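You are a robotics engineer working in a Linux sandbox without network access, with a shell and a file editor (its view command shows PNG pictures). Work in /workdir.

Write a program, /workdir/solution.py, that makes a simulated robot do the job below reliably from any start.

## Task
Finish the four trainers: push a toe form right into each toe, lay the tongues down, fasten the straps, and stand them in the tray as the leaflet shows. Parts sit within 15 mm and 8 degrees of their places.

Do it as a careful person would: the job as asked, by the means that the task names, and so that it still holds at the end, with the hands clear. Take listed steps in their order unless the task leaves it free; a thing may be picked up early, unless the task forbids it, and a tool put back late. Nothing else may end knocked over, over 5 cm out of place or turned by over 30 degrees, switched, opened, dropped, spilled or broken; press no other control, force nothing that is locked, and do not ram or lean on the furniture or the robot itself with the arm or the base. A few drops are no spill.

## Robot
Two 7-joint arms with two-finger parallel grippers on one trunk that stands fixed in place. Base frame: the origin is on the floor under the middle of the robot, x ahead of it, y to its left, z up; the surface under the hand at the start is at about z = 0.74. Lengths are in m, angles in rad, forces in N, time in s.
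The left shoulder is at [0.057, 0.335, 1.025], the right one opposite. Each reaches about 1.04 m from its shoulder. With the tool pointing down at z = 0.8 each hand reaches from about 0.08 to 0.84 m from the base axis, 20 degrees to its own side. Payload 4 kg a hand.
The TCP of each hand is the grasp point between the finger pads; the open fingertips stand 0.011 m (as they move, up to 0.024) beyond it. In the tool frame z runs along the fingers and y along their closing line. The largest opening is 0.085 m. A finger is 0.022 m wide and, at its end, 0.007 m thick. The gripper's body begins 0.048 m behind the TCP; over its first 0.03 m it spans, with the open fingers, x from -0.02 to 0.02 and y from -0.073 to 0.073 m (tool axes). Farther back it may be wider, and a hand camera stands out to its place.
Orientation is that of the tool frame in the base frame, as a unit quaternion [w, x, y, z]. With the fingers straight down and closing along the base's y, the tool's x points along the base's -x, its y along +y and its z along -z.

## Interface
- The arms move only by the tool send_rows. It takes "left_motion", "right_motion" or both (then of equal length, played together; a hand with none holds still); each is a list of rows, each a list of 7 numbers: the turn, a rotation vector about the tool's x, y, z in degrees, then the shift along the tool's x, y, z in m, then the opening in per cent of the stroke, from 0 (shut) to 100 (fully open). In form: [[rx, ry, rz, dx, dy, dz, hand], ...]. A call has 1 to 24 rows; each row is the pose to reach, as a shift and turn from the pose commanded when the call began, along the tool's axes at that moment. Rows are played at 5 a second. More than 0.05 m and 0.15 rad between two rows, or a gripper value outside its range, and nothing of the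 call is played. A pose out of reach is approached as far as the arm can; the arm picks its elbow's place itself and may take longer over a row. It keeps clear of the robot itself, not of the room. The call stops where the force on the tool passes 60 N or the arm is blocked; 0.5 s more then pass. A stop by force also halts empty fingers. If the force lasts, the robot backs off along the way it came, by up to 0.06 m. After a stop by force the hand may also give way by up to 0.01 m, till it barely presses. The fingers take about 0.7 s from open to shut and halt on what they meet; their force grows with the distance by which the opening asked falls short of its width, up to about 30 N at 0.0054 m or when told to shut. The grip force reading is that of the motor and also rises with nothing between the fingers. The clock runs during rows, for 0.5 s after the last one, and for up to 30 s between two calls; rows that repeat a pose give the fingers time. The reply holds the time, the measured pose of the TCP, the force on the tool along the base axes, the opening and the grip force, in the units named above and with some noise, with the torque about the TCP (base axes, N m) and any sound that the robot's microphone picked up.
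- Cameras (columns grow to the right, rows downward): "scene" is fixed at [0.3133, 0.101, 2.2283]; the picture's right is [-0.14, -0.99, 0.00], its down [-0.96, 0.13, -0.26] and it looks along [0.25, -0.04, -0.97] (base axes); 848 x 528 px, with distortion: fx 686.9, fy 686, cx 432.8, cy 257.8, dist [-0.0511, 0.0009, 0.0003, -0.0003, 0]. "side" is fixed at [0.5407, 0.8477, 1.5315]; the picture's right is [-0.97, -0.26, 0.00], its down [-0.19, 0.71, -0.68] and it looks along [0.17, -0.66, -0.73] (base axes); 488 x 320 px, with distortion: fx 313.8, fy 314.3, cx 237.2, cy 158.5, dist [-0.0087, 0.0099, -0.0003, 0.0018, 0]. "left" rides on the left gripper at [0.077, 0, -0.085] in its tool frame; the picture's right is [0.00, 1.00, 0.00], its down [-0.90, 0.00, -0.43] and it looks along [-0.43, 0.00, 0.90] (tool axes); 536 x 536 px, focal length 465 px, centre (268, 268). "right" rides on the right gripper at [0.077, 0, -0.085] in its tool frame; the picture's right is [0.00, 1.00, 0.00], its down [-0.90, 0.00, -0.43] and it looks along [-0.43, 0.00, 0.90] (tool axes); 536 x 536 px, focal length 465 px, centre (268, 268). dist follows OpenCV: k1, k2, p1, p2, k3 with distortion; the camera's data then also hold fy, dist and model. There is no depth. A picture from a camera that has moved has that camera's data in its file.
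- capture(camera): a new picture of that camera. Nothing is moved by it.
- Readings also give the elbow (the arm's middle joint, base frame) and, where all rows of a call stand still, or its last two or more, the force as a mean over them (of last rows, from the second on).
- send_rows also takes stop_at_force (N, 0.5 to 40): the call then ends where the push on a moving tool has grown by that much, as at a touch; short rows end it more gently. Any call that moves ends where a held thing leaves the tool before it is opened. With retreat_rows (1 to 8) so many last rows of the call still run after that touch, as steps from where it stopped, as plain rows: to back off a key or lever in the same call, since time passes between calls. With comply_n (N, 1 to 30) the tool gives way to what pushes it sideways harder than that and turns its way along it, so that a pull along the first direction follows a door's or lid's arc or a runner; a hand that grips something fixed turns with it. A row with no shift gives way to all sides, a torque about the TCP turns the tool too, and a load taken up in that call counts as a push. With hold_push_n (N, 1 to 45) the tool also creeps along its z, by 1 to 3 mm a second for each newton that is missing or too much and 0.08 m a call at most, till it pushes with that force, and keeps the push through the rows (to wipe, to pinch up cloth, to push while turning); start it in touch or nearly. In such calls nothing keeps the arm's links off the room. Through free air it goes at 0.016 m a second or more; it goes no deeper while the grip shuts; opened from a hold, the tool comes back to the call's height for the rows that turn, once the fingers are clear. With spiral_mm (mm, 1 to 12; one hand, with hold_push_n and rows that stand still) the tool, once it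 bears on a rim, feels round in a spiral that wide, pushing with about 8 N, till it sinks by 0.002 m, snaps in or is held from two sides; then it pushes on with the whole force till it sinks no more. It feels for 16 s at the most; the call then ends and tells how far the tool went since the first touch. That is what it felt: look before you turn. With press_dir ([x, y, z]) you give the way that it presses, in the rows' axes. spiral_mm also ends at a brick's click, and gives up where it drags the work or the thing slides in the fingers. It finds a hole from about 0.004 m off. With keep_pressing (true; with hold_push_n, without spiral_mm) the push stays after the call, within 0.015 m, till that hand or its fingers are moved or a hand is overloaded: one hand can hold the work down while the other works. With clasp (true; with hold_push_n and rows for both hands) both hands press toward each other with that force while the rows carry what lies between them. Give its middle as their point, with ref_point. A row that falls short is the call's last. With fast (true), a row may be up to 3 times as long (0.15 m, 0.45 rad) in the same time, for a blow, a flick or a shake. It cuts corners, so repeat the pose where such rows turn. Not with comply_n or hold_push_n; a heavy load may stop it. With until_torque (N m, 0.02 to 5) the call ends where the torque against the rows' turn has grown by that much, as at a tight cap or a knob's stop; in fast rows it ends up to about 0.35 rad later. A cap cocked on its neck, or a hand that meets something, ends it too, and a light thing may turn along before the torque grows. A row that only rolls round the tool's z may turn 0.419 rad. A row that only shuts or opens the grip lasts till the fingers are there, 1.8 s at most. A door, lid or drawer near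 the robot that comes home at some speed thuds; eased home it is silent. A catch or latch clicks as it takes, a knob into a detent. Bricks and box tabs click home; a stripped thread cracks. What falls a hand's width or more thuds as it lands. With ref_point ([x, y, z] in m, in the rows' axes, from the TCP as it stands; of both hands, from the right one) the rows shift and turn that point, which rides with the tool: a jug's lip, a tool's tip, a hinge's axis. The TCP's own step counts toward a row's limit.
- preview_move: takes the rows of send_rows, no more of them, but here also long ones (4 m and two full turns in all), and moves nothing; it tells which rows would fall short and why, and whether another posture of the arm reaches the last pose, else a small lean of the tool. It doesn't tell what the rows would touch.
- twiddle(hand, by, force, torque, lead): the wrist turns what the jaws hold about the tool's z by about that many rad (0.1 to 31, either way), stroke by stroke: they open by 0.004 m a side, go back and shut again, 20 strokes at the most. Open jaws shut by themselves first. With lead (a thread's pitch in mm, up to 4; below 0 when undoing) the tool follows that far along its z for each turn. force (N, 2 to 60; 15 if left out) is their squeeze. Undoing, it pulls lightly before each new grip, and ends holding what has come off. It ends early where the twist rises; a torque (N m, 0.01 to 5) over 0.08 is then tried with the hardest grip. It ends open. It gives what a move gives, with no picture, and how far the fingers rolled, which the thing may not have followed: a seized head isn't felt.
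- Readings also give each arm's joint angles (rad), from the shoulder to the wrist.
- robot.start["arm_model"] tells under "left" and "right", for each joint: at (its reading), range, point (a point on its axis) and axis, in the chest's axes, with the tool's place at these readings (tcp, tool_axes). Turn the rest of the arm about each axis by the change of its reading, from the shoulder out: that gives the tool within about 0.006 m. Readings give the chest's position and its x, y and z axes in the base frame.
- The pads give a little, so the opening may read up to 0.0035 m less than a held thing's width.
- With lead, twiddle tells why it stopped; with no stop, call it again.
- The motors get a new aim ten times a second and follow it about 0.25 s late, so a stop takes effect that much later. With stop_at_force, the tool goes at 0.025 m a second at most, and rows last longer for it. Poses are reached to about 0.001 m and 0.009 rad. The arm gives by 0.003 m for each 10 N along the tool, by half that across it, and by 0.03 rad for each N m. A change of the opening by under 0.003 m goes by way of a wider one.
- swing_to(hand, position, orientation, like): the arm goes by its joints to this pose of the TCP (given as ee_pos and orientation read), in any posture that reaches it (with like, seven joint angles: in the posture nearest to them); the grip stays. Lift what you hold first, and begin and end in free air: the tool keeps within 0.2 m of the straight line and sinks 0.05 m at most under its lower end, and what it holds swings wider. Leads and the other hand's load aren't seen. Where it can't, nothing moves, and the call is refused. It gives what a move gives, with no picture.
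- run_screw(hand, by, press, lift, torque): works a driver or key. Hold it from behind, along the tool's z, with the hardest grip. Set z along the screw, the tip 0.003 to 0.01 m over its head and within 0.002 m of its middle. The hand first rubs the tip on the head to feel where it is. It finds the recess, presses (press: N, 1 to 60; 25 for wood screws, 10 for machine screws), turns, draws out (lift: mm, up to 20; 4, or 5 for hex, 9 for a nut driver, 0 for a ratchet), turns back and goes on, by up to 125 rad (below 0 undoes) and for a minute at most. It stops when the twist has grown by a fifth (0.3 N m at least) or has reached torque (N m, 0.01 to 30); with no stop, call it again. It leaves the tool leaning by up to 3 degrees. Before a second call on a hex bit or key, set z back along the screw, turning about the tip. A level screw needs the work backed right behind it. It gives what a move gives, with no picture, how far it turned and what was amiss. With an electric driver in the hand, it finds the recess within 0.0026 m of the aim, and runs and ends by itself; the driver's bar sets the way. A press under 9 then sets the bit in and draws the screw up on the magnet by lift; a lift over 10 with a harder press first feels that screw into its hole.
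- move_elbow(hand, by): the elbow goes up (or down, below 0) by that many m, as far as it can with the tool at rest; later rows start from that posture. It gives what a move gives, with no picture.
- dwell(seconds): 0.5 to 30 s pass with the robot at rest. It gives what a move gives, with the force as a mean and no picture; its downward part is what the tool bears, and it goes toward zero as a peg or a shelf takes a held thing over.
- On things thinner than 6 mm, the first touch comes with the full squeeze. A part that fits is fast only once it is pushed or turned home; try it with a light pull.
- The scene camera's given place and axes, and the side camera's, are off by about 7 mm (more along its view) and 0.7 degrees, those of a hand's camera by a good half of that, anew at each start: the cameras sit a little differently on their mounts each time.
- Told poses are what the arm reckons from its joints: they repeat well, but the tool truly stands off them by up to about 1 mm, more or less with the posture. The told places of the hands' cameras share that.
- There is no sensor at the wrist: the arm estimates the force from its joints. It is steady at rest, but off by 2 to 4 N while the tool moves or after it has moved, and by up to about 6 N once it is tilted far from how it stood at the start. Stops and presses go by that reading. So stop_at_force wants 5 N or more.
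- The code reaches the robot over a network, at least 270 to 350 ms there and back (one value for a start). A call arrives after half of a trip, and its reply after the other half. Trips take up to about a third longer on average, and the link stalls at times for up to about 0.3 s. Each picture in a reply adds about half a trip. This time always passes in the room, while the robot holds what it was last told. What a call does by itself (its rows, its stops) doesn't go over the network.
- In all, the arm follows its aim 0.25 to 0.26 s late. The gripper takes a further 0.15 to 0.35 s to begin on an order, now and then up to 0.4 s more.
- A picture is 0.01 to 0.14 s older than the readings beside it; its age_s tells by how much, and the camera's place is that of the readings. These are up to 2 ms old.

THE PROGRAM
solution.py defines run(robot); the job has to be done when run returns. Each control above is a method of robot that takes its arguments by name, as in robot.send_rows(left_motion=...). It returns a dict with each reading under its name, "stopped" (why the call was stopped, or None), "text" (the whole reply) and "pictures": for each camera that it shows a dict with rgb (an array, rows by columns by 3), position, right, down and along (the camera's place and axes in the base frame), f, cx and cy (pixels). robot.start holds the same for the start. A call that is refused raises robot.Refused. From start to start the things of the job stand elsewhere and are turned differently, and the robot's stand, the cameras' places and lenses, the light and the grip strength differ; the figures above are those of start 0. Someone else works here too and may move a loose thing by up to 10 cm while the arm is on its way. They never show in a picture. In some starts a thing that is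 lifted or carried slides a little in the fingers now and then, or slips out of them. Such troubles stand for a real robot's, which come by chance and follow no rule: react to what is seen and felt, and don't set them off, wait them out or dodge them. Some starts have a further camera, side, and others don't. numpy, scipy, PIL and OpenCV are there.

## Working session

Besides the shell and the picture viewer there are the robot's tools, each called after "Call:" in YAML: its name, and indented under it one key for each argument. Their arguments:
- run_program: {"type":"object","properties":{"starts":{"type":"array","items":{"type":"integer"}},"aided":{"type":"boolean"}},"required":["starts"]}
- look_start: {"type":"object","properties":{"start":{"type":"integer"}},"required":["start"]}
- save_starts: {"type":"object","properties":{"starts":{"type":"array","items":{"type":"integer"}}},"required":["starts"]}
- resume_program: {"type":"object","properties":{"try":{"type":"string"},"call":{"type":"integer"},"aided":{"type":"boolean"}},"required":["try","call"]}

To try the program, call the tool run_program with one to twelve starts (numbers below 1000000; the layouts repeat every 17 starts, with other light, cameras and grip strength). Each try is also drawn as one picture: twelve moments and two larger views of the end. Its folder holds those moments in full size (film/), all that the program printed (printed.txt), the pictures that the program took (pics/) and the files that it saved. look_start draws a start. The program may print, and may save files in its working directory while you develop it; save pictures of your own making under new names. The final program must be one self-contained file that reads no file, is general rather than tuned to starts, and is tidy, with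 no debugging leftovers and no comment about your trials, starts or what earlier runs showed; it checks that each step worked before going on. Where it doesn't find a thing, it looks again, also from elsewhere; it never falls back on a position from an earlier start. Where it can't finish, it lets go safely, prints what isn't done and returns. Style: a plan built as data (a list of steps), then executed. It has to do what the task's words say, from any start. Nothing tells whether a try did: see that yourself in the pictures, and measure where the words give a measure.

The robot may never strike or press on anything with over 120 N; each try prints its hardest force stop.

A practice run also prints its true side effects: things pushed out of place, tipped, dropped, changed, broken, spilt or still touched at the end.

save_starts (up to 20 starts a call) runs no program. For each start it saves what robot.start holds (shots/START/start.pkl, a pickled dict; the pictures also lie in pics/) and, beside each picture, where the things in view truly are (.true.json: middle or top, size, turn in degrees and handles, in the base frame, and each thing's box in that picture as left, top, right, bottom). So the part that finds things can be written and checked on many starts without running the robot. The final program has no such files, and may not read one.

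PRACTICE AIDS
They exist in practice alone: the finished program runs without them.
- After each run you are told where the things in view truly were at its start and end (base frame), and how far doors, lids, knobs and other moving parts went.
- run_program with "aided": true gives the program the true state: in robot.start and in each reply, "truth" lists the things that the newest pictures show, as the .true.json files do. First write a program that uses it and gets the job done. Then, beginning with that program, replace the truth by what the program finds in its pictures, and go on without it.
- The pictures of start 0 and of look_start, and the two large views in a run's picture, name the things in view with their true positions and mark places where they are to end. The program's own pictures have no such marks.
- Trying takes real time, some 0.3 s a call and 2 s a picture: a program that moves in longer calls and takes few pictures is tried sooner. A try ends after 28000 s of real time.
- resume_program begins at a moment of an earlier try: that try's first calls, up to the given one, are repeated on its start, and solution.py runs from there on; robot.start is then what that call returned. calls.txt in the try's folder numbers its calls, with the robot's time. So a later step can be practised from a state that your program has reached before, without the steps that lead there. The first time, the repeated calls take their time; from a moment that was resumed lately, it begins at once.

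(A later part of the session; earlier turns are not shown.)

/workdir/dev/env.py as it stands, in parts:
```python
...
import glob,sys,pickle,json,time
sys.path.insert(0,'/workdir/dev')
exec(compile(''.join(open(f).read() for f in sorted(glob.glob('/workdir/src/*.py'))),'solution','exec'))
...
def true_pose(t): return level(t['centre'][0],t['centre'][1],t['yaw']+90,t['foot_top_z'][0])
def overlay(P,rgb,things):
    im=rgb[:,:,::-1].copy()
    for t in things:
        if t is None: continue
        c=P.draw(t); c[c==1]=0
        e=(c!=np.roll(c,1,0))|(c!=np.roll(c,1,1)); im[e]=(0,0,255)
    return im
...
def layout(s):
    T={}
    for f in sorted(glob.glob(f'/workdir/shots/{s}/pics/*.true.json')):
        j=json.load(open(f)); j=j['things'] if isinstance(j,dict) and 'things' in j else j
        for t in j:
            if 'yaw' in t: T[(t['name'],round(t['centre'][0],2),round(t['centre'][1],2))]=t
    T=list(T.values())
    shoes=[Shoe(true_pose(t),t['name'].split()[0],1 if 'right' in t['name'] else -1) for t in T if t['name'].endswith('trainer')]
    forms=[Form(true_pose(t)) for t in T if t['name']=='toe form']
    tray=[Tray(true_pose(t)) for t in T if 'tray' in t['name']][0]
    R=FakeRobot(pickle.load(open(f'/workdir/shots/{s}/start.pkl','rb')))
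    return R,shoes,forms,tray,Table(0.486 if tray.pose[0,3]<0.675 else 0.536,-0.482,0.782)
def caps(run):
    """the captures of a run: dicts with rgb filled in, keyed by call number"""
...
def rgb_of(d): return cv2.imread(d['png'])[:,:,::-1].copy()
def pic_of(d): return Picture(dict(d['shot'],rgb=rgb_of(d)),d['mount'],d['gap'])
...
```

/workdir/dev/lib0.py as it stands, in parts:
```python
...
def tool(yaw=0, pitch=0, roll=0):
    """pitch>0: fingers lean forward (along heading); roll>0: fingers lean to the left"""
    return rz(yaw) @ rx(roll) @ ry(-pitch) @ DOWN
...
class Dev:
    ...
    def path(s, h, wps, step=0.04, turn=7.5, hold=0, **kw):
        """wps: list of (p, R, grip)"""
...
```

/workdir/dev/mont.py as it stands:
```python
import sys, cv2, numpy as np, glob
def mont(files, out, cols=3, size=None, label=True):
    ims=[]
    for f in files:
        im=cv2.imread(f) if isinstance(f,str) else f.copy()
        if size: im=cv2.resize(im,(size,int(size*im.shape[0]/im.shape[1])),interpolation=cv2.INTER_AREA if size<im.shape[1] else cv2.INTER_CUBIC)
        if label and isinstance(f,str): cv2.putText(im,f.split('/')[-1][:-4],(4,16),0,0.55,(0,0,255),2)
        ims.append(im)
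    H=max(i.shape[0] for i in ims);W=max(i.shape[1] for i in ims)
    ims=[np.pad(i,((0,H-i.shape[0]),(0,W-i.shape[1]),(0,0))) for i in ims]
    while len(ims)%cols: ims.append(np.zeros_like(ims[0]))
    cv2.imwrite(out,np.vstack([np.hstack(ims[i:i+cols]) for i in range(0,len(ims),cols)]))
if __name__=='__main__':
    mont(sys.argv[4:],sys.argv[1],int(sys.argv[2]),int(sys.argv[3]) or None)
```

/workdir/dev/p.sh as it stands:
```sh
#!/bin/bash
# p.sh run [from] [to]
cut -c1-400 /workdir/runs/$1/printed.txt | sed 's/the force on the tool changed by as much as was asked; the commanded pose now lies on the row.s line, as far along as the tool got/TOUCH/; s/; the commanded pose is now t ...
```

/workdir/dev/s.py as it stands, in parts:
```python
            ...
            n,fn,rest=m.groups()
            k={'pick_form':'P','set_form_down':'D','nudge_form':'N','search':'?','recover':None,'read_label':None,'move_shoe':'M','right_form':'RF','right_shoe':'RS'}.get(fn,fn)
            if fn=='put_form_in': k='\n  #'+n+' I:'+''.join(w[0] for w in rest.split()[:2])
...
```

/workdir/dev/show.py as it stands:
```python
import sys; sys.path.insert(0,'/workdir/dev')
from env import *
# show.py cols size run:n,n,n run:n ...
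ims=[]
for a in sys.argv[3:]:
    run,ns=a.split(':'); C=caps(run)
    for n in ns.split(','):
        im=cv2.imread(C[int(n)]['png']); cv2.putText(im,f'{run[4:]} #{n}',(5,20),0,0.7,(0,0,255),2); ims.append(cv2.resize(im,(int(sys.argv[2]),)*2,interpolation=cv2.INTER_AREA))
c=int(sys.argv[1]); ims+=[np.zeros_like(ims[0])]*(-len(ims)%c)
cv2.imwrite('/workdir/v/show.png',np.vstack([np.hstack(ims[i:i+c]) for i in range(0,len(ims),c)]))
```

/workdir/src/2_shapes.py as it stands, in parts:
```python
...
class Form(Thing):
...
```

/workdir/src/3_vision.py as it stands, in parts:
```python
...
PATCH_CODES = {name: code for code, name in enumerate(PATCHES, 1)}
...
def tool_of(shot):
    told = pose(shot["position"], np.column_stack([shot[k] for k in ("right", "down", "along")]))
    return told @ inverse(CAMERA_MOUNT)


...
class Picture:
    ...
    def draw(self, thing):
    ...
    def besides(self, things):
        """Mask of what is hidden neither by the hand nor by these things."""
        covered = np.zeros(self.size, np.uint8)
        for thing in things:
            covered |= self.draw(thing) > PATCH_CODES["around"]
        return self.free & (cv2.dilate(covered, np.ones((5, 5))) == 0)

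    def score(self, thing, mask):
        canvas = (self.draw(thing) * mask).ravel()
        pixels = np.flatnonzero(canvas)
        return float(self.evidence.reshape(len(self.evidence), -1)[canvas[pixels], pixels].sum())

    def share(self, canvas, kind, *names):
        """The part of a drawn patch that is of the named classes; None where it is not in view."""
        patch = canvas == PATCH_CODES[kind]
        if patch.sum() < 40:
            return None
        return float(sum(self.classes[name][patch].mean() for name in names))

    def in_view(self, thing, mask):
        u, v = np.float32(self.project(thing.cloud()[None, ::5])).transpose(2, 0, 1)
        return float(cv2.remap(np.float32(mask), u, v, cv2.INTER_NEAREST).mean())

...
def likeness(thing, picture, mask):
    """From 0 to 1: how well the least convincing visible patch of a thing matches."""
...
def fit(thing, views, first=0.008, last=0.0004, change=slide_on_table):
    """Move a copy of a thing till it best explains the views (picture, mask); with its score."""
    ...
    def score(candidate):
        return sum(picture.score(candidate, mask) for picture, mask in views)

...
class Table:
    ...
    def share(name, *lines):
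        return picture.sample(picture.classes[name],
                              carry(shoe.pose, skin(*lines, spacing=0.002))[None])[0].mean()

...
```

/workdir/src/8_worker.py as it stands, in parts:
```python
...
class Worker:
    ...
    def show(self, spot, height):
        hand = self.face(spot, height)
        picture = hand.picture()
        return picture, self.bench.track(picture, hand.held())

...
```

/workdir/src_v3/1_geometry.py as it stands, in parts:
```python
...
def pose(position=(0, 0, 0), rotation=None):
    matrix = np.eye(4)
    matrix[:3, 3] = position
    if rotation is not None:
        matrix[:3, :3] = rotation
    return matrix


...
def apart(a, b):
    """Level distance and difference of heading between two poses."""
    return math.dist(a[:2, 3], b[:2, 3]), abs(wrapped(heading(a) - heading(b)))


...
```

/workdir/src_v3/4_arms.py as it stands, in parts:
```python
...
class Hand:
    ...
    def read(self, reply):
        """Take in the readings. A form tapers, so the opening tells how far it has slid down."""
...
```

```bash
cd /workdir && cat > dev/t_glance.py <<'E'
import sys; sys.path.insert(0,'/workdir/dev')
from env import *
ims=[]; tot=0
for run in sys.argv[1:]:
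    last=None
    for n,d in caps(run).items():
        if not d['tag'].startswith('glance'): continue
        P=pic_of(d); things=[globals()[k](**v) for k,v in d['things']]
        loose=[t for t in things if isinstance(t,(Shoe,Form))]
        kind=Form if ('pick_form' in d['tag'].split('<')[1] or 'nudge' in d['tag']) else Shoe
        th=min((t for t in loose if isinstance(t,kind)),key=lambda t:math.dist(t.pose[:2,3],P.tool[:2,3]))
        held=[Form(P.tool@d['load'][1]['pose'])] if d['load'] else []
        mask=P.besides([t for t in loose if t is not th]+held); tot+=1
        iv=P.in_view(th,mask); s0=P.score(th,mask); s1,f=fit(th,[(P,mask)],0.004,0.001); di,an=apart(f.pose,th.pose); L=likeness(th,P,mask)
        T=[t for t in d['truth'] if t['name']==('toe form' if kind is Form else str(th))]
        e=min((apart(true_pose(t),th.pose) for t in T),default=(-1,-1))
        if iv>0.15 and (di>0.006 or an>5 or L<0.5):
            c=P.draw(th)*mask
            print(f"{run[9:]} {n:3d} {d['tag'].split('<')[1][:9]:9s} {d['tag'].split('<')[2][:6]:6s} iv{iv:.2f} L{L:.2f} d{di*1000:.0f},{an:.0f} true err {e[0]*1000:.0f},{e[1]:.0f} score {s0:.0f}>{s1:.0f}",{k:int((c==v).sum()) for k,v in PATCH_CODES.items() if k in('blue','green','black') and (c==v).any()})
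            if last is None or n-last>12:
                ims.append(cv2.resize(overlay(P,rgb_of(d),[th]),(268,268),interpolation=cv2.INTER_AREA)); cv2.putText(ims[-1],run[9:]+' '+str(n),(5,20),0,0.7,(0,0,255),2)
            last=n
print(tot)
ims=ims[:20]; ims+=[np.zeros_like(ims[0])]*(-len(ims)%5)
cv2.imwrite('/workdir/v/show.png',np.vstack([np.hstack(ims[i:i+5]) for i in range(0,len(ims),5)]))
E
python3 dev/t_glance.py $(cd runs; ls -d 026_*)
```

```text
102  27 pick_form stage_ iv1.00 L0.00 d144,48 true err 87,4 score -36243>0 {'black': 36243}
120  38 pick_form stage_ iv0.86 L0.00 d92,3 true err 91,5 score -34168>20315 {'black': 34168}
120  82 stroke    fill   iv0.35 L0.84 d6,3 true err 1,0 score 19124>21621 {'black': 6549}
120  93 stroke    fill   iv0.34 L0.84 d7,4 true err 0,0 score 18685>20474 {'black': 6647}
120 104 stroke    fill   iv0.35 L0.81 d7,4 true err 0,0 score 16952>19528 {'black': 6354}
120 115 stroke    fill   iv0.34 L0.81 d6,3 true err 0,0 score 16288>18649 {'black': 6488}
120 139 stroke    fill   iv0.35 L0.78 d8,5 true err 1,1 score 18173>21990 {'black': 6582}
120 300 stroke    fill   iv0.35 L0.90 d7,4 true err 1,0 score 28154>30723 {'black': 6032}
120 373 stroke    fill   iv0.35 L0.91 d7,5 true err 3,0 score 28826>30513 {'black': 5778}
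121 157 stroke    fill   iv0.34 L0.85 d7,5 true err 3,0 score 19935>21055 {'black': 6496}
121 216 pick_form stage_ iv1.00 L0.60 d7,5 true err 3,178 score 22604>25621 {'black': 37657}
122 116 stroke    fill   iv0.75 L0.14 d1,0 true err 2,0 score 52808>53014 {'blue': 40, 'black': 14198}
122 124 stroke    fill   iv0.75 L0.47 d1,0 true err 2,0 score 53932>54052 {'blue': 55, 'black': 14324}
122 479 stroke    fasten iv0.15 L0.68 d6,4 true err 2,1 score 3867>4304 {}
123  64 stroke    fill   iv0.29 L0.41 d7,4 true err 2,0 score 11268>13213 {'black': 316}
123 384 pick_form stage_ iv0.91 L0.15 d58,2 true err 57,1 score -24676>18969 {'black': 35607}
124 399 stroke    fill   iv0.34 L0.81 d11,7 true err 1,0 score 16568>19396 {'black': 5136}
125  41 nudge_for fetch_ iv0.62 L0.48 d53,3 true err 54,2 score -1458>27406 {'black': 32262}
126  66 stroke    fill   iv0.31 L0.92 d11,9 true err 1,1 score 27771>29838 {'black': 5323}
126  72 stroke    fill   iv0.31 L0.92 d11,9 true err 1,0 score 27627>29933 {'black': 5230}
126  78 stroke    fill   iv0.31 L0.93 d10,8 true err 0,0 score 27991>29933 {'black': 5480}
126  84 stroke    fill   iv0.31 L0.92 d10,8 true err 1,0 score 27912>29819 {'black': 5286}
126  90 stroke    fill   iv0.31 L0.93 d10,8 true err 0,0 score 28076>29961 {'black': 5407}
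126  96 stroke    fill   iv0.31 L0.91 d10,8 true err 1,0 score 27256>29623 {'black': 5380}
126 215 stroke    fill   iv0.31 L0.82 d13,9 true err 0,0 score 19849>21268 {'black': 5760}
126 221 stroke    fill   iv0.32 L0.81 d7,4 true err 1,1 score 18147>20143 {'black': 5859}
127 100 stroke    fill   iv0.74 L0.41 d2,1 true err 5,0 score 46877>48186 {'blue': 45, 'black': 14834}
127 108 stroke    fill   iv0.35 L0.64 d6,6 true err 6,1 score 18168>18799 {'black': 6742}
127 417 stroke    fill   iv0.75 L0.10 d1,0 true err 1,0 score 49556>50039 {'green': 46, 'black': 15908}
127 465 stroke    lay_to iv0.29 L0.92 d7,4 true err 5,1 score 17811>19870 {'blue': 6067}
127 506 stroke    fasten iv0.44 L0.00 d2,1 true err 4,1 score 14308>15048 {'blue': 159, 'black': 1857}
127 515 stroke    fasten iv0.44 L0.00 d2,0 true err 4,1 score 14195>14835 {'blue': 159, 'black': 1922}
127 524 stroke    fasten iv0.44 L0.00 d2,0 true err 5,1 score 14105>14600 {'blue': 99, 'black': 1777}
127 533 stroke    fasten iv0.44 L0.00 d2,1 true err 5,1 score 13292>14418 {'blue': 73, 'black': 1768}
127 542 stroke    fasten iv0.44 L0.00 d2,0 true err 4,1 score 13987>14762 {'blue': 125, 'black': 1884}
127 551 stroke    fasten iv0.44 L0.00 d3,1 true err 5,1 score 13595>14643 {'blue': 125, 'black': 1856}
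127 560 stroke    fasten iv0.44 L0.00 d3,2 true err 4,1 score 14164>14902 {'blue': 159, 'black': 1908}
127 652 move_shoe put_in iv0.85 L0.08 d10,1 true err 12,1 score 23926>53945 {'blue': 1671, 'black': 4282}
127 660 move_shoe put_in iv0.85 L0.10 d9,3 true err 11,0 score 23539>54246 {'blue': 1614, 'black': 4358}
127 668 move_shoe put_in iv0.85 L0.10 d7,1 true err 11,1 score 27831>53775 {'blue': 1558, 'black': 4191}
127 676 move_shoe put_in iv0.85 L0.11 d7,1 true err 11,0 score 26840>54093 {'blue': 1665, 'black': 4244}
127 684 move_shoe put_in iv0.85 L0.08 d7,1 true err 11,1 score 27611>53859 {'blue': 1584, 'black': 4267}
127 692 move_shoe put_in iv0.85 L0.11 d8,1 true err 11,1 score 26851>53552 {'blue': 1712, 'black': 4138}
310
```

View /workdir/v/show.png

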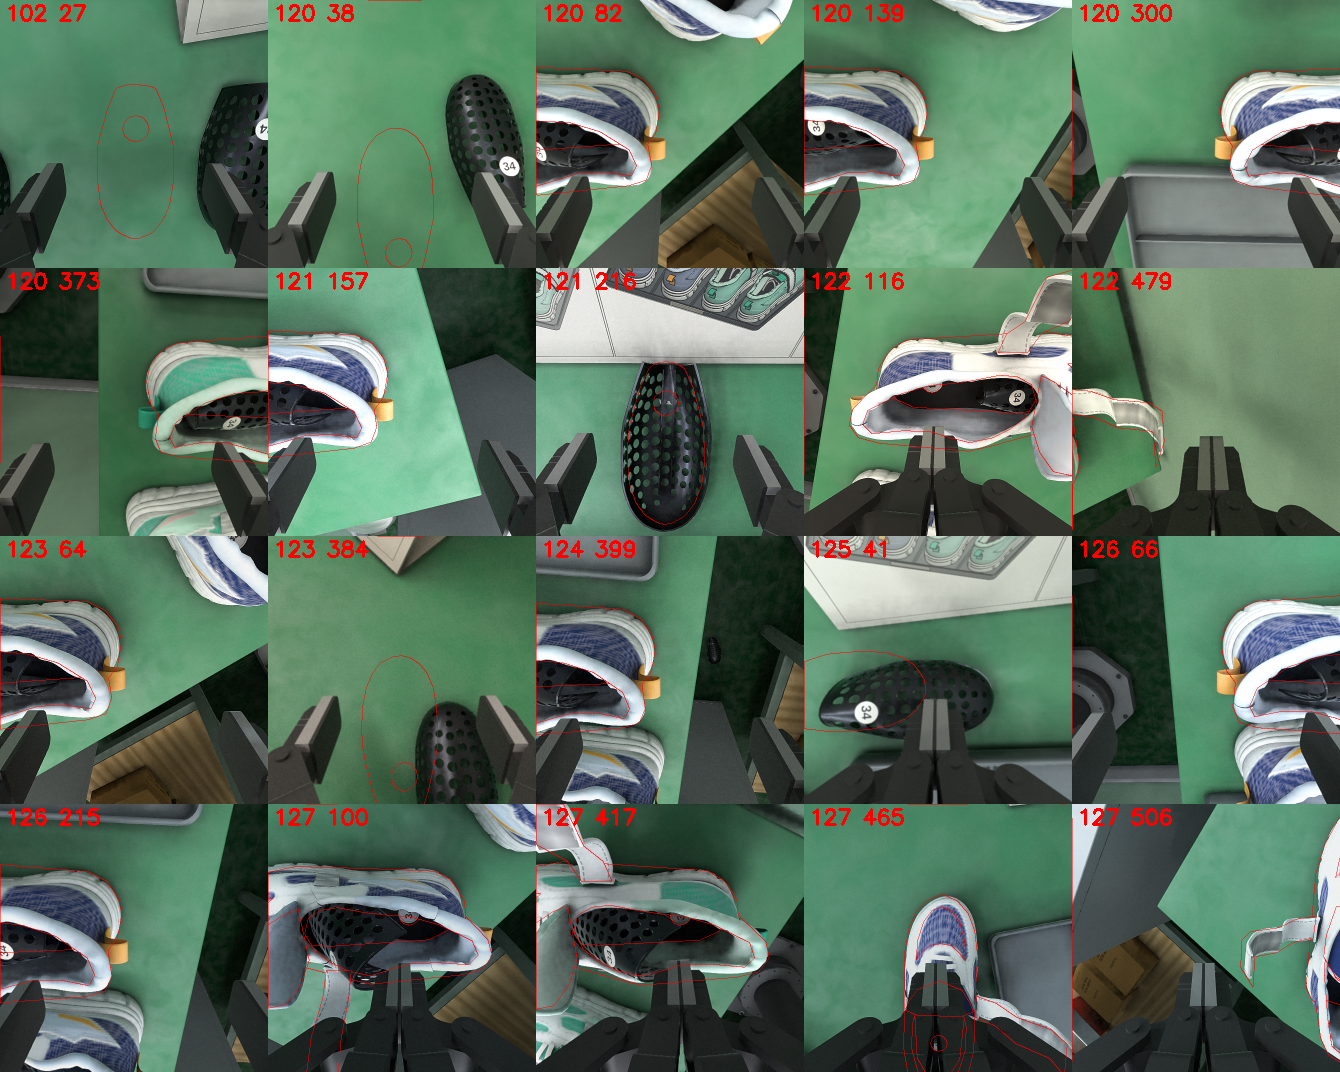

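```bash
cd /workdir && grep ' saw ' runs/026_start127/printed.txt | grep -o '#[0-9]* saw [a-z ]*([^)]*) err([^)]*) z[0-9.]* tilt[0-9]*' | sed 's/ trainer//' | awk 'NR%4==1' | head -24; cat > /tmp/e.py <<'E'
exec(open('/workdir/dev/env.py').read())
ims=[]
for run,ns in (('026_start127',[646]),('026_start125',[110,112,114]),('026_start102',None)):
    C=caps(run)
    if ns is None: continue
    print(run,[(n,d['tag'].split('<')[0]) for n,d in C.items() if ns[0]-8<n<ns[-1]+8])
E
python3 /tmp/e.py; python3 dev/s.py 026 102 121 123 124 | cut -c1-260 | awk 'length($0)>60 || /==/' | head -50
```

```text
#19 saw blue right (0.671,0.549,41) err(-0.6,5.0,0.2) z0.740 tilt0
#73 saw form (0.765,0.136,-2) err(-2.2,3.8,0.4) z0.745 tilt0
#124 saw blue right (0.702,0.577,37) err(-1.3,4.3,0.8) z0.740 tilt0
#157 saw form (0.661,0.036,148) err(-1.3,4.0,-0.1) z0.745 tilt0
#227 saw blue left (0.678,0.378,-1) err(-0.7,4.3,1.0) z0.740 tilt0
#273 saw blue left (0.795,0.365,-12) err(-1.2,4.6,0.6) z0.740 tilt0
#310 saw green right (0.675,-0.197,-3) err(-0.6,0.5,0.3) z0.740 tilt0
#336 saw form (0.912,-0.132,85) err(-1.9,0.6,0.1) z0.740 tilt0
#395 saw green left (0.699,-0.358,23) err(-0.3,1.1,0.1) z0.740 tilt0
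#433 saw green left (0.712,-0.354,23) err(0.2,1.2,0.1) z0.740 tilt0
#461 saw blue left (0.795,0.364,-12) err(-0.7,4.5,0.6) z0.740 tilt0
#488 saw green left (0.712,-0.354,23) err(0.2,1.2,-0.0) z0.740 tilt0
#520 saw blue right (0.702,0.577,37) err(-1.4,4.4,0.6) z0.740 tilt0
#556 saw blue right (0.701,0.577,37) err(-1.7,4.0,0.8) z0.740 tilt0
#581 saw green right (0.683,-0.198,-3) err(-0.7,1.2,0.1) z0.740 tilt0
#607 saw green left (0.712,-0.354,23) err(-0.2,0.8,0.2) z0.740 tilt0
#630 saw tray (0.714,0.088,-1) err(-3.3,8.4,0.9) z0.740 tilt0
#655 saw blue left (0.796,0.364,-12) err(-1.2,4.5,1.5) z0.740 tilt0
#671 saw blue left (0.797,0.365,-13) err(-0.5,4.5,1.4) z0.740 tilt0
#687 saw blue left (0.796,0.365,-12) err(-1.1,4.5,1.5) z0.740 tilt0
026_start127 [(644, 'look_at'), (647, 'look_at'), (649, 'look_at'), (652, 'glance')]
026_start125 [(103, 'search'), (105, 'search'), (107, 'look_at'), (109, 'look_at'), (111, 'search'), (113, 'search'), (115, 'look_at'), (117, 'search'), (119, 'search'), (121, 'look_at')]
== 102 
  #31 I:br P LEFT#40 ~ [left hand was stopped on its way] ?f 
  #48 I:br P ~ D ~ t P LEFT#83 (-1,-1,76 t47 y0)s23/0 S t = S t (-1,-1,75 t46 y0)s16/0 S t (-1,-1,75 t45 y-1)s16/-1 S t (0,-1,75 t45 y-1)s16/-1 ND 
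  #127 I:bl P LEFT#136 ~ [left hand was stopped on its way] ?f 
  #144 I:bl P LEFT#153 ~ [left hand was stopped on its way] ?f 
  #161 I:bl P LEFT#170 ~ [left hand was stopped on its way] ?f 
  #178 I:bl P ~ D ~ t P LEFT#203 ~ [left hand was stopped on its way] ?f 
  #211 I:bl P ~ ~ (-8,1,57 t17 y0)s49/3 H (-3,2,55 t16 y0)s44/4 U (52,-1,43 t1 y0)s1/-1 
  #257 I:gr P ~ D ~ t P LEFT#282 ~ [right hand was stopped on its way] ?f 
  #290 I:gr P LEFT#299 ~ [right hand was stopped on its way] ?f 
  #307 I:gr P LEFT#316 ~ [right hand was stopped on its way] ?f 
  #324 I:gr P ~ ~ (-6,-1,56 t17 y0)s48/-1 H (4,-2,53 t14 y1)s39/-1 U (51,1,43 t1 y0)s2/0 
  #484 I:gl ?f ?f [lost sight of form] [lost sight of form] [During handling of above exception, another exce] [too many setbacks] 
== 121 
  #19 I:br P ~ D ~ t P LEFT#45 ~ [left hand was stopped on its way] ?f 
  #53 I:br P ~ LEFT#65 ~ [left hand was stopped on its way] ?f 
  #73 I:br P ~ D ~ t P LEFT#100 ~ [left hand was stopped on its way] ?f 
  #108 I:br P LEFT#119 ~ [left hand was stopped on its way] ?f 
  #127 I:br P ~ ~ (-8,-2,57 t18 y0)s49/-1 H (-7,-1,56 t17 y0)s49/-2 H (12,-1,50 t11 y1)s33/-2 ND 
  #343 I:gr P ~ ~ (-9,-1,57 t18 y0)s51/-2 H (-8,-1,57 t17 y-1)s51/-3 H (8,-3,50 t12 y-3)s38/-5 U (51,1,43 t1 y0)s2/1 
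  #450 I:gl P ~ D ~ t P LEFT#476 ~ [right hand was stopped on its way] ?f 
  #484 I:gl P LEFT#495 ~ [right hand was stopped on its way] ?f 
  #503 I:gl P LEFT#514 ~ [right hand was stopped on its way] [right hand was stopped on its way] [During handling of above exception, another exce] [too many setbacks] 
== 123 
  #37 I:br P (-6,-2,56 t17 y0)s48/-4 H (20,-1,42 t2 y0)s30/-2 U (51,2,43 t1 y0)s0/2 
  #327 I:gr P LEFT#336 ~ [right hand was stopped on its way] ?f 
  #344 I:gr P LEFT#353 ~ [right hand was stopped on its way] ?f 
  #361 I:gr P LEFT#370 ~ [right hand was stopped on its way] ?f 
  #418 I:gr P LEFT#427 ~ [right hand was stopped on its way] ?f 
  #435 I:gr P ~ D ~ t P LEFT#461 ~ [right hand was stopped on its way] ?f ND 
  #475 I:gl ?f ?f [lost sight of form] [lost sight of form] [During handling of above exception, another exce] [too many setbacks] 
== 124 
  #43 I:br N N P ~ ~ t [form did not go into blue right] D LEFT#85 ~ thud#86 ?f ?f [form unseen] ?br ?br [lost sight of blue right] ?br...x4 ?br ?br [lost sight of blue right] ND ?br 
  #185 I:bl N N P ~ D ~ t P LEFT#240 ~ [left hand was stopped on its way] thud#241 ?f [form unseen] 
  #279 I:bl P ~ D ~ t ?f P LEFT#313 ~ [left hand was stopped on its way] ?f 
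  #321 I:bl P LEFT#330 ~ [left hand was stopped on its way] ?f 
  #338 I:bl P LEFT#347 ~ [left hand was stopped on its way] ?f 
  #355 I:bl P ~ D ~ t P ~ ~ (-8,2,57 t18 y0)s50/2 H [blue left moved] = ND 
  #443 I:gr ?f [form unseen] [form unseen] [During handling of above exception, another exce] [too many setbacks] 
```

```bash
cd /workdir && cat > dev/errs.py <<'E'
"""errs.py RUN : median pose errors of the looks, by side"""
import sys,re,glob,numpy as np
for d in sorted(glob.glob(f'/workdir/runs/{sys.argv[1]}_start*')):
    E={}
    for l in open(d+'/printed.txt'):
        m=re.match(r'  #\d+ saw (\w+).*? \(([-.\d]+),([-.\d]+),[-\d]+\) err\(([-.\d]+),([-.\d]+),([-.\d]+)\)',l)
        if m:
            k=m.group(1); y=float(m.group(3)); key=('L' if y>0.2 else 'R' if y<-0.1 else 'M')+{'form':'f','tray':'t'}.get(k,'s')
            E.setdefault(key,[]).append([float(v) for v in m.groups()[3:]])
    print(d.split('start')[1],' '.join(f'{k}(%.1f,%.1f,%.1f)'%tuple(np.median(E[k],0)) for k in ('Ls','Lf','Rs','Rf','Mt') if k in E))
E
python3 dev/errs.py 026; python3 dev/errs.py 019; python3 dev/show.py 3 330 026_start127:$(ls runs/026_start127/cap_* | head -6 | sed 's/.*cap_0*//; s/.pkl//' | paste -sd,) 026_start125:109,113,115
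```

```text
102 Ls(0.0,1.3,-0.2) Lf(-1.2,1.0,-0.1) Rs(2.0,-0.4,0.2) Rf(0.9,-1.2,-0.9)
105 Ls(2.4,1.2,-0.2) Lf(1.5,-0.3,0.1) Rs(0.2,0.8,0.2) Rf(-1.1,0.7,-0.2) Mt(-1.5,0.7,0.7)
120 Ls(0.6,0.3,0.2) Lf(-0.2,-0.3,0.7) Rs(2.0,1.4,0.0) Rf(0.4,0.5,-0.1) Mt(0.4,0.6,0.3)
121 Ls(2.2,0.3,0.1) Lf(1.9,-0.1,0.5) Rs(1.7,0.4,-0.1) Rf(0.3,0.2,-0.5)
122 Ls(-0.1,-1.3,-0.2) Lf(-1.0,-1.8,0.5) Rs(-0.4,-1.4,-0.5) Rf(-0.8,-1.8,0.4) Mt(-2.2,-1.9,0.5)
123 Ls(-1.0,0.9,0.1) Lf(-1.7,1.6,0.6) Rs(2.1,0.5,-0.3) Rf(0.6,-0.1,-0.1)
124 Ls(1.5,0.2,0.3) Lf(1.2,0.0,-0.4) Rs(-1.6,1.5,-0.1) Rf(-2.0,1.2,0.2)
125 Ls(1.4,-0.9,0.2) Lf(-0.7,0.0,0.3) Rs(0.9,0.3,-0.3) Rf(-0.1,-1.1,-0.7)
126 Ls(-0.5,-0.5,-0.2) Lf(-1.7,-1.0,-0.2) Rs(2.4,0.0,-0.3) Rf(1.5,-0.9,-0.2) Mt(-1.4,-0.1,-0.1)
127 Ls(-1.2,4.5,0.9) Lf(-1.7,4.4,1.1) Rs(-0.3,1.2,0.1) Rf(-1.6,0.6,0.1) Mt(-2.8,9.5,0.9)
100 Ls(1.0,0.0,0.0) Lf(0.4,0.0,0.7) Rs(-0.3,0.8,-0.1) Rf(-0.5,-0.3,0.3) Mt(-0.2,-0.5,0.2)
101 Ls(0.2,0.5,-0.1) Lf(-0.8,0.2,0.7)
102 Ls(-0.1,1.4,-0.6) Lf(-0.9,0.7,-0.0)
104 Ls(0.9,0.1,0.4) Lf(-0.3,-0.1,0.3) Rs(0.7,0.4,-0.1) Rf(-0.7,0.0,-0.1) Mt(-0.2,0.7,0.0)
105 Ls(0.9,1.2,0.3) Lf(0.1,-0.7,0.9)
107 Ls(-0.1,-0.3,0.1) Lf(-0.9,-0.6,0.7) Rs(2.7,1.9,-0.2) Rf(0.6,0.9,0.3)
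111 Ls(0.5,0.4,-0.1) Lf(2.4,1.0,-0.4)
12 Ls(0.6,0.3,0.0) Lf(-0.2,-0.3,0.3) Rs(1.1,-0.5,-0.5) Rf(-0.1,-0.2,-0.3)
```

View /workdir/v/show.png

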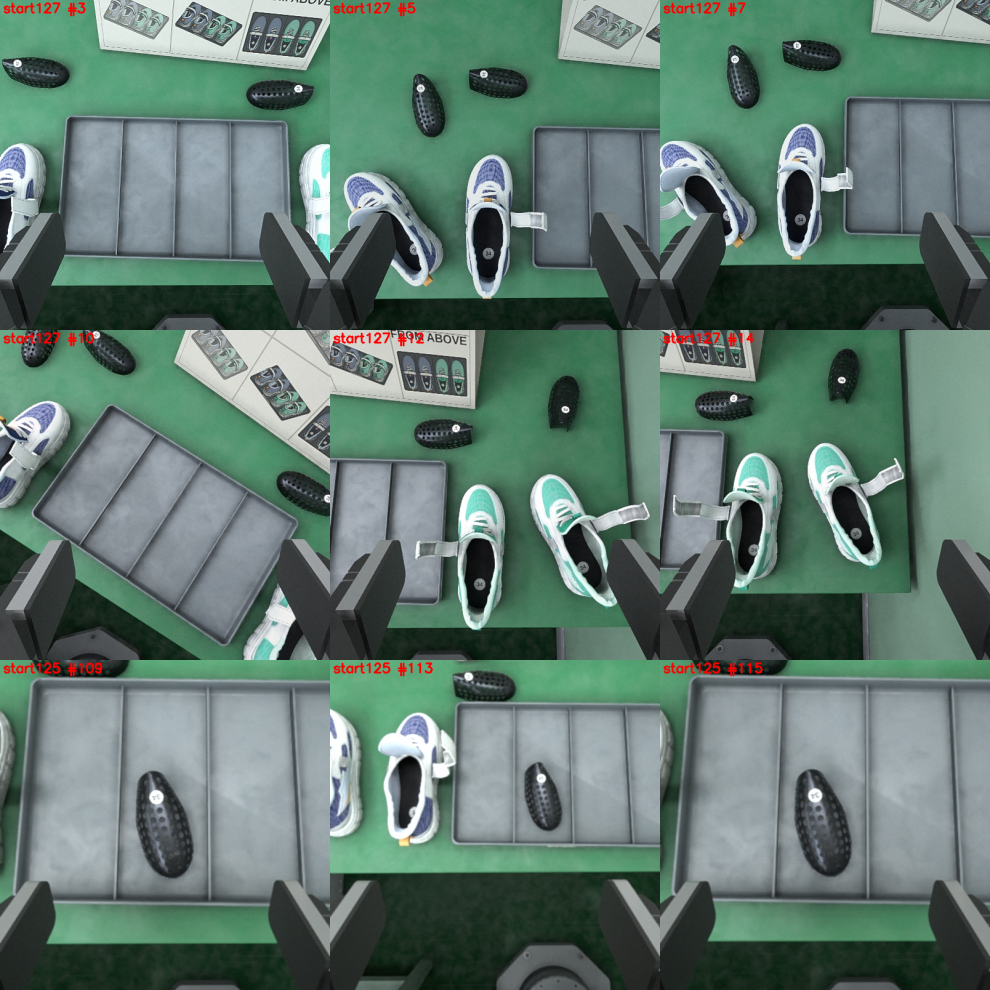

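```bash
cd /workdir && cat > /tmp/e.py <<'E'
exec(open('/workdir/dev/env.py').read())
import os
rows=[];ims=[]
for run in sorted(os.listdir('runs')):
    if not run.startswith('026'): continue
    seen=set()
    for n,d in caps(run).items():
        if not d['tag'].startswith('look_at') or d['load']: continue
        cam=tool_of(d['shot'])@d['mount']
        if not cam[2,3]-0.74<0.38: continue
        aimed=cam[:3,3]+cam[:3,2]*0.34
        F=[t for t in d['truth'] if t['name']=='toe form' and t['centre'][2]<0.775]
        if not F: continue
        t=min(F,key=lambda t:math.dist(t['centre'][:2],aimed[:2]))
        key=tuple(np.round(t['centre'],2))
        if key in seen or math.dist(t['centre'][:2],aimed[:2])>0.08: continue
        seen.add(key); P=pic_of(d); things=[globals()[k](**v) for k,v in d['things']]
        f=Form(true_pose(t)); mask=P.besides([k for k in things if isinstance(k,(Shoe,Form)) and apart(k.pose,f.pose)[0]>0.04])
        f=fit(f,[(P,mask)],0.004)[1]; c=P.draw(f)*mask
        rows.append((P.share(c,'black','dark'),P.share(c,'around','table','grey','white'),P.share(c,'sticker','white','grey'),run[9:],n,t['tilt'],np.round(t['centre'],2),np.percentile(P.bright[c==PATCH_CODES['black']],[25,50,75]).round(2),np.median(P.bright[c==1]).round(2)))
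        if rows[-1][0]<0.74: ims+=[cv2.resize(overlay(P,rgb_of(d),[f]),(220,220)),cv2.resize(cv2.cvtColor(np.uint8(P.classes['dark']*255),8),(220,220))]
rows.sort(key=lambda r:r[0]); print(len(rows))
for r in rows[:16]+rows[20::12]: print('%.2f %.2f %.2f'%r[:3],*r[3:])
print('low around',[(round(r[1],2),r[3],r[4]) for r in sorted(rows,key=lambda r:r[1])[:6]])
print('low sticker',[(round(r[2],2),r[3],r[4],r[5]) for r in sorted(rows,key=lambda r:r[2])[:10]])
ims=ims[:18]; ims+=[np.zeros_like(ims[0])]*(-len(ims)%6)
cv2.imwrite('/workdir/v/show.png',np.vstack([np.hstack(ims[i:i+6]) for i in range(0,len(ims),6)]))
E
python3 /tmp/e.py
```

```text
122
0.60 1.00 1.00 125 89 0 [0.66 0.14 0.76] [0.38 0.49 0.63] 1.04
0.62 0.61 0.86 121 228 169 [0.6  0.04 0.76] [0.32 0.51 0.69] 0.69
0.62 0.99 0.99 123 238 0 [0.64 0.14 0.76] [0.4  0.49 0.61] 0.99
0.67 0.99 0.99 102 402 0 [0.6  0.02 0.76] [0.38 0.47 0.59] 0.96
0.69 0.96 0.99 124 299 0 [0.67 0.14 0.76] [0.37 0.46 0.57] 0.93
0.70 0.99 0.98 122 57 0 [0.61 0.13 0.76] [0.36 0.46 0.57] 0.94
0.70 0.97 1.00 105 57 0 [0.61 0.14 0.76] [0.37 0.45 0.56] 0.89
0.70 0.99 0.99 123 454 0 [0.64 0.03 0.76] [0.4  0.47 0.55] 0.93
0.73 0.95 0.98 127 38 0 [0.66 0.03 0.76] [0.36 0.45 0.55] 0.89
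0.73 0.94 0.98 124 340 0 [0.67 0.15 0.76] [0.34 0.44 0.55] 0.87
0.73 0.97 1.00 126 261 0 [0.65 0.13 0.76] [0.36 0.44 0.55] 0.88
0.75 0.99 0.99 121 469 0 [0.6  0.14 0.76] [0.37 0.45 0.54] 0.91
0.77 1.00 0.99 125 72 0 [0.92 0.48 0.76] [0.34 0.41 0.52] 0.9
0.77 1.00 0.84 122 257 0 [ 0.85 -0.19  0.76] [0.34 0.42 0.52] 0.96
0.78 0.99 0.99 121 76 0 [0.62 0.03 0.76] [0.38 0.44 0.53] 0.98
0.78 0.97 0.98 127 21 0 [0.89 0.49 0.76] [0.32 0.4  0.52] 0.89
0.79 0.99 0.98 124 188 0 [ 0.88 -0.2   0.76] [0.35 0.42 0.51] 0.95
0.80 0.99 0.94 105 325 0 [ 0.85 -0.19  0.76] [0.34 0.41 0.51] 0.92
0.82 0.99 0.98 102 196 0 [0.6  0.12 0.76] [0.34 0.41 0.5 ] 0.91
0.84 0.98 0.99 105 242 0 [ 0.89 -0.34  0.76] [0.32 0.39 0.48] 0.89
0.86 1.00 0.97 120 146 0 [0.91 0.25 0.76] [0.35 0.41 0.48] 0.93
0.90 0.99 0.99 120 170 0 [0.92 0.33 0.76] [0.34 0.39 0.46] 0.92
0.93 0.99 0.97 120 57 0 [0.99 0.55 0.76] [0.31 0.36 0.42] 0.88
0.95 0.99 0.99 105 160 0 [0.88 0.27 0.76] [0.3  0.36 0.4 ] 0.9
0.97 0.99 0.92 123 197 0 [1.02 0.41 0.76] [0.3  0.34 0.41] 0.93
low around [(0.61, '121', 212), (0.61, '121', 228), (0.91, '105', 366), (0.91, '121', 38), (0.91, '127', 56), (0.92, '127', 177)]
low sticker [(0.36, '121', 212, 169), (0.79, '122', 269, 0), (0.81, '122', 195, 0), (0.84, '122', 257, 0), (0.84, '122', 78, 0), (0.84, '122', 285, 0), (0.86, '121', 228, 169), (0.87, '127', 56, 7), (0.87, '122', 148, 0), (0.91, '102', 33, 0)]
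```

View /workdir/v/show.png

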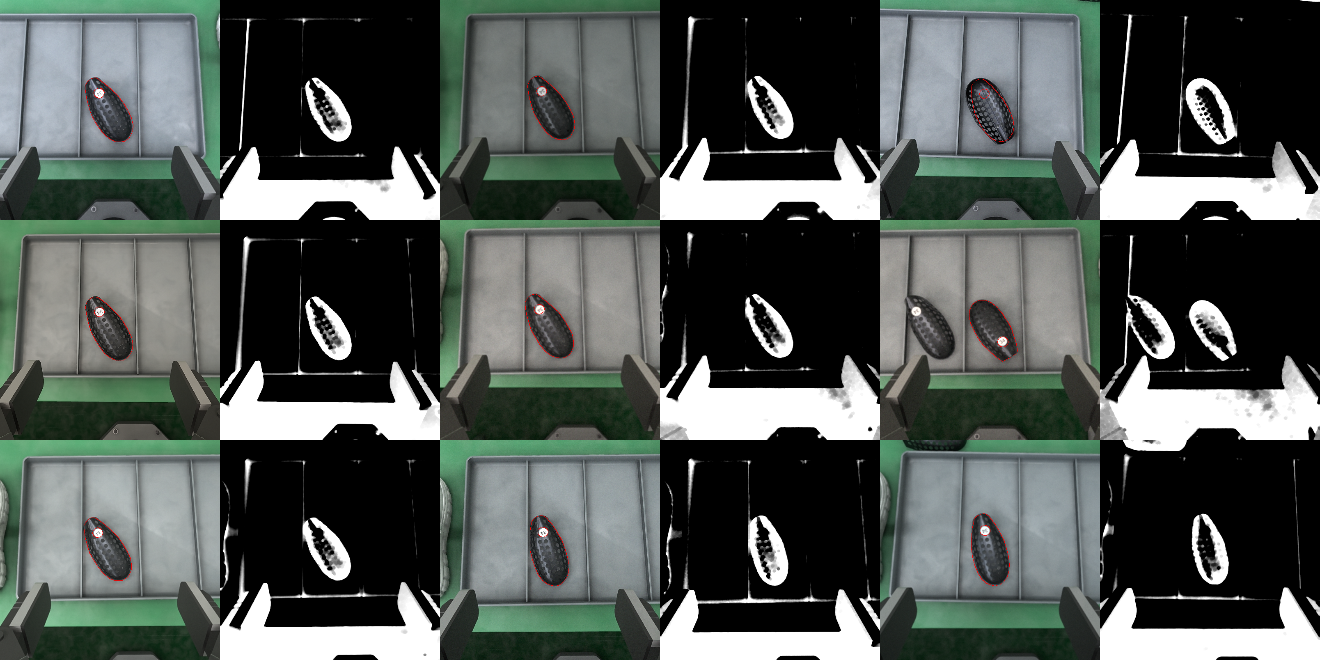

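```bash
cd /workdir && cat > dev/nudges.py <<'E'
import sys,re,glob
for d in sorted(glob.glob(f'/workdir/runs/{sys.argv[1]}_start*')):
    L=[l.rstrip() for l in open(d+'/printed.txt') if l.strip(' .\n')]
    saw=lambda l:re.match(r'  #(\d+) saw form \(([-.\d]+),([-.\d]+),([-\d]+)\)',l)
    for i,l in enumerate(L):
        if ' nudge_form ' in l:
            a=[saw(k) for k in L[:i] if saw(k)][-1]; b=([saw(k) for k in L[i:] if saw(k)]+[a])[0]
            print(d.split('start')[1],l.split()[0],a.groups()[1:],'->',b.groups()[1:],re.sub(r' +',' ',l.split('[',1)[1])[:-8].replace("'",''))
E
python3 dev/nudges.py 026 | tr -d "'" | cut -c1-130
```

```text
102 #372 (0.905, -0.321, 94) -> (0.933, -0.292, 144) right cost 1.6 at [ 0.859 -0.373 0.82 ] yaw 1 tilt 32
105 #148 (0.893, 0.304, -79) -> (0.878, 0.268, -40) left cost 1.5 at [0.893 0.382 0.82 ] yaw -42 tilt 38
105 #325 (0.850, -0.192, 89) -> (0.885, -0.213, 81) right cost 9.6 at [ 0.817 -0.134 0.82 ] yaw 10 tilt 20
105 #337 (0.885, -0.213, 81) -> (0.879, -0.200, 68) right cost 6.6 at [ 0.889 -0.29 0.82 ] yaw 48 tilt 32
120 #46 (0.994, 0.514, 64) -> (0.989, 0.551, 26) left cost 2.2 at [0.973 0.436 0.819] yaw 31 tilt 45
120 #146 (0.909, 0.248, -87) -> (0.922, 0.254, -78) left cost 4.7 at [0.858 0.216 0.821] yaw -6 tilt 26
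120 #158 (0.922, 0.254, -78) -> (0.919, 0.332, -75) left cost 9.0 at [0.921 0.185 0.82 ] yaw 15 tilt 38
120 #170 (0.919, 0.332, -75) -> (0.981, 0.384, -73) left cost 4.4 at [0.882 0.273 0.82 ] yaw 20 tilt 38
120 #185 (0.981, 0.384, -73) -> (0.995, 0.415, -54) left cost 10.8 at [0.958 0.321 0.819] yaw 3 tilt 45
120 #197 (0.995, 0.415, -54) -> (0.887, -0.141, 90) left cost 3.2 at [0.964 0.364 0.819] yaw 5 tilt 45
120 #208 (0.887, -0.141, 90) -> (1.000, 0.426, -47) right cost 6.7 at [ 0.853 -0.091 0.82 ] yaw 33 tilt 32
120 #221 (1.000, 0.426, -47) -> (1.008, -0.320, 15) left cost 4.2 at [0.974 0.374 0.819] yaw 6 tilt 45
121 #178 (0.847, 0.326, -91) -> (0.870, 0.299, -133) left cost 1.1 at [0.812 0.394 0.82 ] yaw -0 tilt 20
121 #402 (0.850, -0.162, 86) -> (0.871, -0.186, 80) right cost 5.9 at [ 0.817 -0.096 0.82 ] yaw -28 tilt 32
121 #414 (0.871, -0.186, 80) -> (0.864, -0.173, 67) right cost 3.1 at [ 0.877 -0.264 0.82 ] yaw 50 tilt 32
122 #136 (0.890, 0.304, -80) -> (0.876, 0.267, -40) left cost 1.6 at [0.892 0.381 0.82 ] yaw -42 tilt 38
122 #257 (0.850, -0.195, 89) -> (0.835, -0.172, 64) right cost 1.6 at [ 0.867 -0.267 0.821] yaw 50 tilt 26
123 #84 (0.876, 0.320, -92) -> (0.930, 0.377, -90) left cost 6.7 at [0.836 0.258 0.82 ] yaw 19 tilt 32
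123 #97 (0.930, 0.377, -90) -> (0.988, 0.385, -87) left cost 3.2 at [0.876 0.345 0.82 ] yaw 3 tilt 32
123 #145 (0.988, 0.385, -87) -> (1.009, 0.402, -76) left cost 6.6 at [0.932 0.357 0.819] yaw -17 tilt 45
123 #161 (1.009, 0.402, -74) -> (0.890, -0.221, 87) left cost 8.5 at [0.983 0.346 0.817] yaw -16 tilt 54
123 #172 (0.890, -0.221, 87) -> (0.937, -0.387, -151) right cost 3.3 at [ 0.839 -0.188 0.821] yaw 7 tilt 26
123 #184 (0.937, -0.387, -151) -> (1.020, 0.416, -63) right cost 1.4 at [ 0.966 -0.333 0.82 ] yaw -4 tilt 38
123 #197 (1.020, 0.416, -63) -> (0.931, -0.246, 66) left cost 7.3 at [0.99 0.365 0.817] yaw -15 tilt 54
123 #209 (0.931, -0.246, 66) -> (0.924, -0.432, 165) right cost 1.9 at [ 0.916 -0.32 0.82 ] yaw 25 tilt 32
123 #392 (0.932, -0.281, 54) -> (0.937, -0.259, 40) right cost 1.3 at [ 0.905 -0.349 0.821] yaw 3 tilt 26
124 #45 (0.892, 0.302, -89) -> (0.927, 0.342, -63) left cost 7.6 at [0.857 0.243 0.821] yaw -2 tilt 26
124 #57 (0.927, 0.342, -63) -> (0.940, 0.414, -21) left cost 5.3 at [0.916 0.279 0.82 ] yaw 1 tilt 38
124 #188 (0.876, -0.201, 86) -> (0.912, -0.355, -122) right cost 2.6 at [ 0.888 -0.276 0.82 ] yaw 49 tilt 32
124 #200 (0.912, -0.355, -122) -> (0.863, -0.176, 59) right cost 1.2 at [ 0.893 -0.293 0.82 ] yaw -2 tilt 38
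125 #36 (0.893, 0.296, -89) -> (0.905, 0.493, -91) left cost 7.3 at [0.881 0.231 0.82 ] yaw -2 tilt 20
125 #60 (0.905, 0.493, -91) -> (0.922, 0.476, -118) left cost 3.2 at [0.866 0.557 0.82 ] yaw 11 tilt 32
125 #365 (0.969, -0.319, 82) -> (1.020, -0.338, 76) right cost 3.2 at [ 0.916 -0.282 0.819] yaw 1 tilt 45
126 #103 (0.881, 0.368, -88) -> (0.951, 0.405, -87) left cost 6.2 at [0.836 0.31 0.819] yaw 43 tilt 45
126 #118 (0.951, 0.405, -87) -> (0.987, 0.410, -84) left cost 3.7 at [0.899 0.371 0.82 ] yaw 5 tilt 32
126 #232 (0.895, -0.354, 113) -> (0.912, -0.327, 150) right cost 1.2 at [ 0.868 -0.413 0.82 ] yaw -2 tilt 32
127 #128 (0.947, 0.354, -95) -> (0.969, 0.314, -148) left cost 2.3 at [0.909 0.421 0.819] yaw 2 tilt 45
127 #324 (0.898, -0.122, 88) -> (0.912, -0.132, 85) right cost 6.5 at [ 0.863 -0.066 0.82 ] yaw 14 tilt 32
127 #336 (0.912, -0.132, 85) -> (0.925, -0.073, 73) right cost 3.4 at [ 0.895 -0.209 0.821] yaw 13 tilt 26
127 #348 (0.925, -0.073, 73) -> (0.921, -0.057, 60) right cost 4.8 at [ 0.918 -0.151 0.82 ] yaw 37 tilt 38
127 #360 (0.921, -0.057, 60) -> (0.914, -0.048, 43) right cost 1.6 at [ 0.914 -0.125 0.82 ] yaw 38 tilt 38
```

```bash
cd /workdir && dev/p.sh 026_start122 | grep -n 'move_shoe' | head -3; dev/p.sh 026_start122 | sed -n '/move_shoe green left/,$p' | grep -v recover | awk '!s[substr($0,8)]++' | head -32 | cut -c1-170; dev/p.sh 026_start126 | sed -n '/move_shoe green right/,$p' | head -7 | cut -c1-170
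```

```text
120:#502 t1220 move_shoe green left [right cost 1.3 at [ 0.619 -0.362  0.864] yaw -8 tilt 5 roll 0]
124:#522 t1268 move_shoe green right None
129:#528 t1283 move_shoe green right None
#502 t1220 move_shoe green left [right cost 1.3 at [ 0.619 -0.362  0.864] yaw -8 tilt 5 roll 0]
  #517 saw green left (0.658,0.028,0) err(-0.5,-1.4,-0.5) z0.745 tilt0 T/S [-0.0, -0.0] form [50. -1. 48.] t1 y1 = 1.0 0.0 1 0
  #519 saw green right (0.655,-0.200,-3) err(-0.5,-1.1,-0.9) T/S [-0.0, -0.0] form [50. -1. 43.] t1 y-1 = 1.0 0.0 1 0
  #522 saw tray (0.659,0.081,0) err(-1.7,-2.3,0.0)
#522 t1268 move_shoe green right None
green right in its bay: found no way to move the green right
  #525 saw green right (0.654,-0.200,-3) err(-0.5,-1.4,-1.1) T/S [-0.0, -0.0] form [50. -1. 43.] t1 y-1 = 1.0 0.0 1 0
  #528 saw tray (0.659,0.081,0) err(-1.7,-2.1,0.4)
#528 t1283 move_shoe green right None
  #531 saw green right (0.655,-0.200,-3) err(-0.5,-0.7,-0.9) T/S [-0.0, -0.0] form [50. -1. 43.] t1 y-1 = 1.0 0.0 1 0
  #534 saw tray (0.659,0.081,0) err(-2.2,-1.6,0.4)
#534 t1298 move_shoe green right None
  #537 saw green right (0.655,-0.200,-3) err(0.0,-1.0,-0.5) T/S [-0.0, -0.0] form [50. -1. 43.] t1 y-1 = 1.0 0.0 1 0
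  #540 saw tray (0.659,0.081,1) err(-2.2,-2.0,0.8)
#540 t1313 move_shoe green right None
  #543 saw green right (0.655,-0.200,-3) err(-0.5,-1.0,-0.5) T/S [-0.0, -0.0] form [50. -1. 43.] t1 y-1 = 1.0 0.0 1 0
  #546 saw tray (0.660,0.081,1) err(-1.2,-2.1,0.6)
#546 t1328 move_shoe green right None
  #549 saw green right (0.655,-0.200,-3) err(-0.5,-1.0,-0.8) T/S [-0.0, -0.0] form [50. -1. 43.] t1 y-1 = 1.0 0.0 1 0
  #552 saw tray (0.659,0.081,0) err(-2.2,-1.6,0.5)
#552 t1343 move_shoe green right None
  #558 saw tray (0.659,0.081,1) err(-2.2,-1.9,0.6)
#558 t1358 move_shoe green right None
  #561 saw green right (0.654,-0.200,-3) err(-0.5,-1.4,-0.7) T/S [-0.0, -0.0] form [50. -1. 43.] t1 y-1 = 1.0 0.0 1 0
not done: green right in its bay
  #564 saw blue right (0.646,0.591,19) err(-0.1,-1.4,0.0) T/S [-0.0, -0.0] form [50. -0. 43.] t1 y-1 = 2.0 0.0 1 1
  #567 saw tray (0.660,0.080,1) err(-1.2,-2.9,0.6)
#567 t1382 move_shoe blue right [left cost 1.8 at [0.614 0.58  0.864] yaw 19 tilt 10 roll 0]
  #582 saw blue right (0.660,0.133,1) err(-0.4,-0.3,0.6) z0.745 tilt0 T/S [-0.0, -0.0] form [50.  0. 48.] t1 y0 = 2.0 0.0 1 1
  #584 saw blue left (0.663,0.393,5) err(0.1,-1.8,0.2) T/S [-0.0, -0.0] form [51. -0. 43.] t1 y1 = 1.0 -1.0 1 1
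  #586 saw tray (0.659,0.081,0) err(-2.2,-1.9,0.4)
#586 t1431 move_shoe blue left [left cost 1.0 at [0.629 0.39  0.864] yaw 5 tilt 10 roll 0]
#515 t1549 move_shoe green right None
green right in its bay: found no way to move the green right
#515 t1549 recover
Traceback (most recent call last):
  File "solution.py", line 1833, in carry_out
    step.act(step.shoe)
    ~~~~~~~~^^^^^^^^^^^
```

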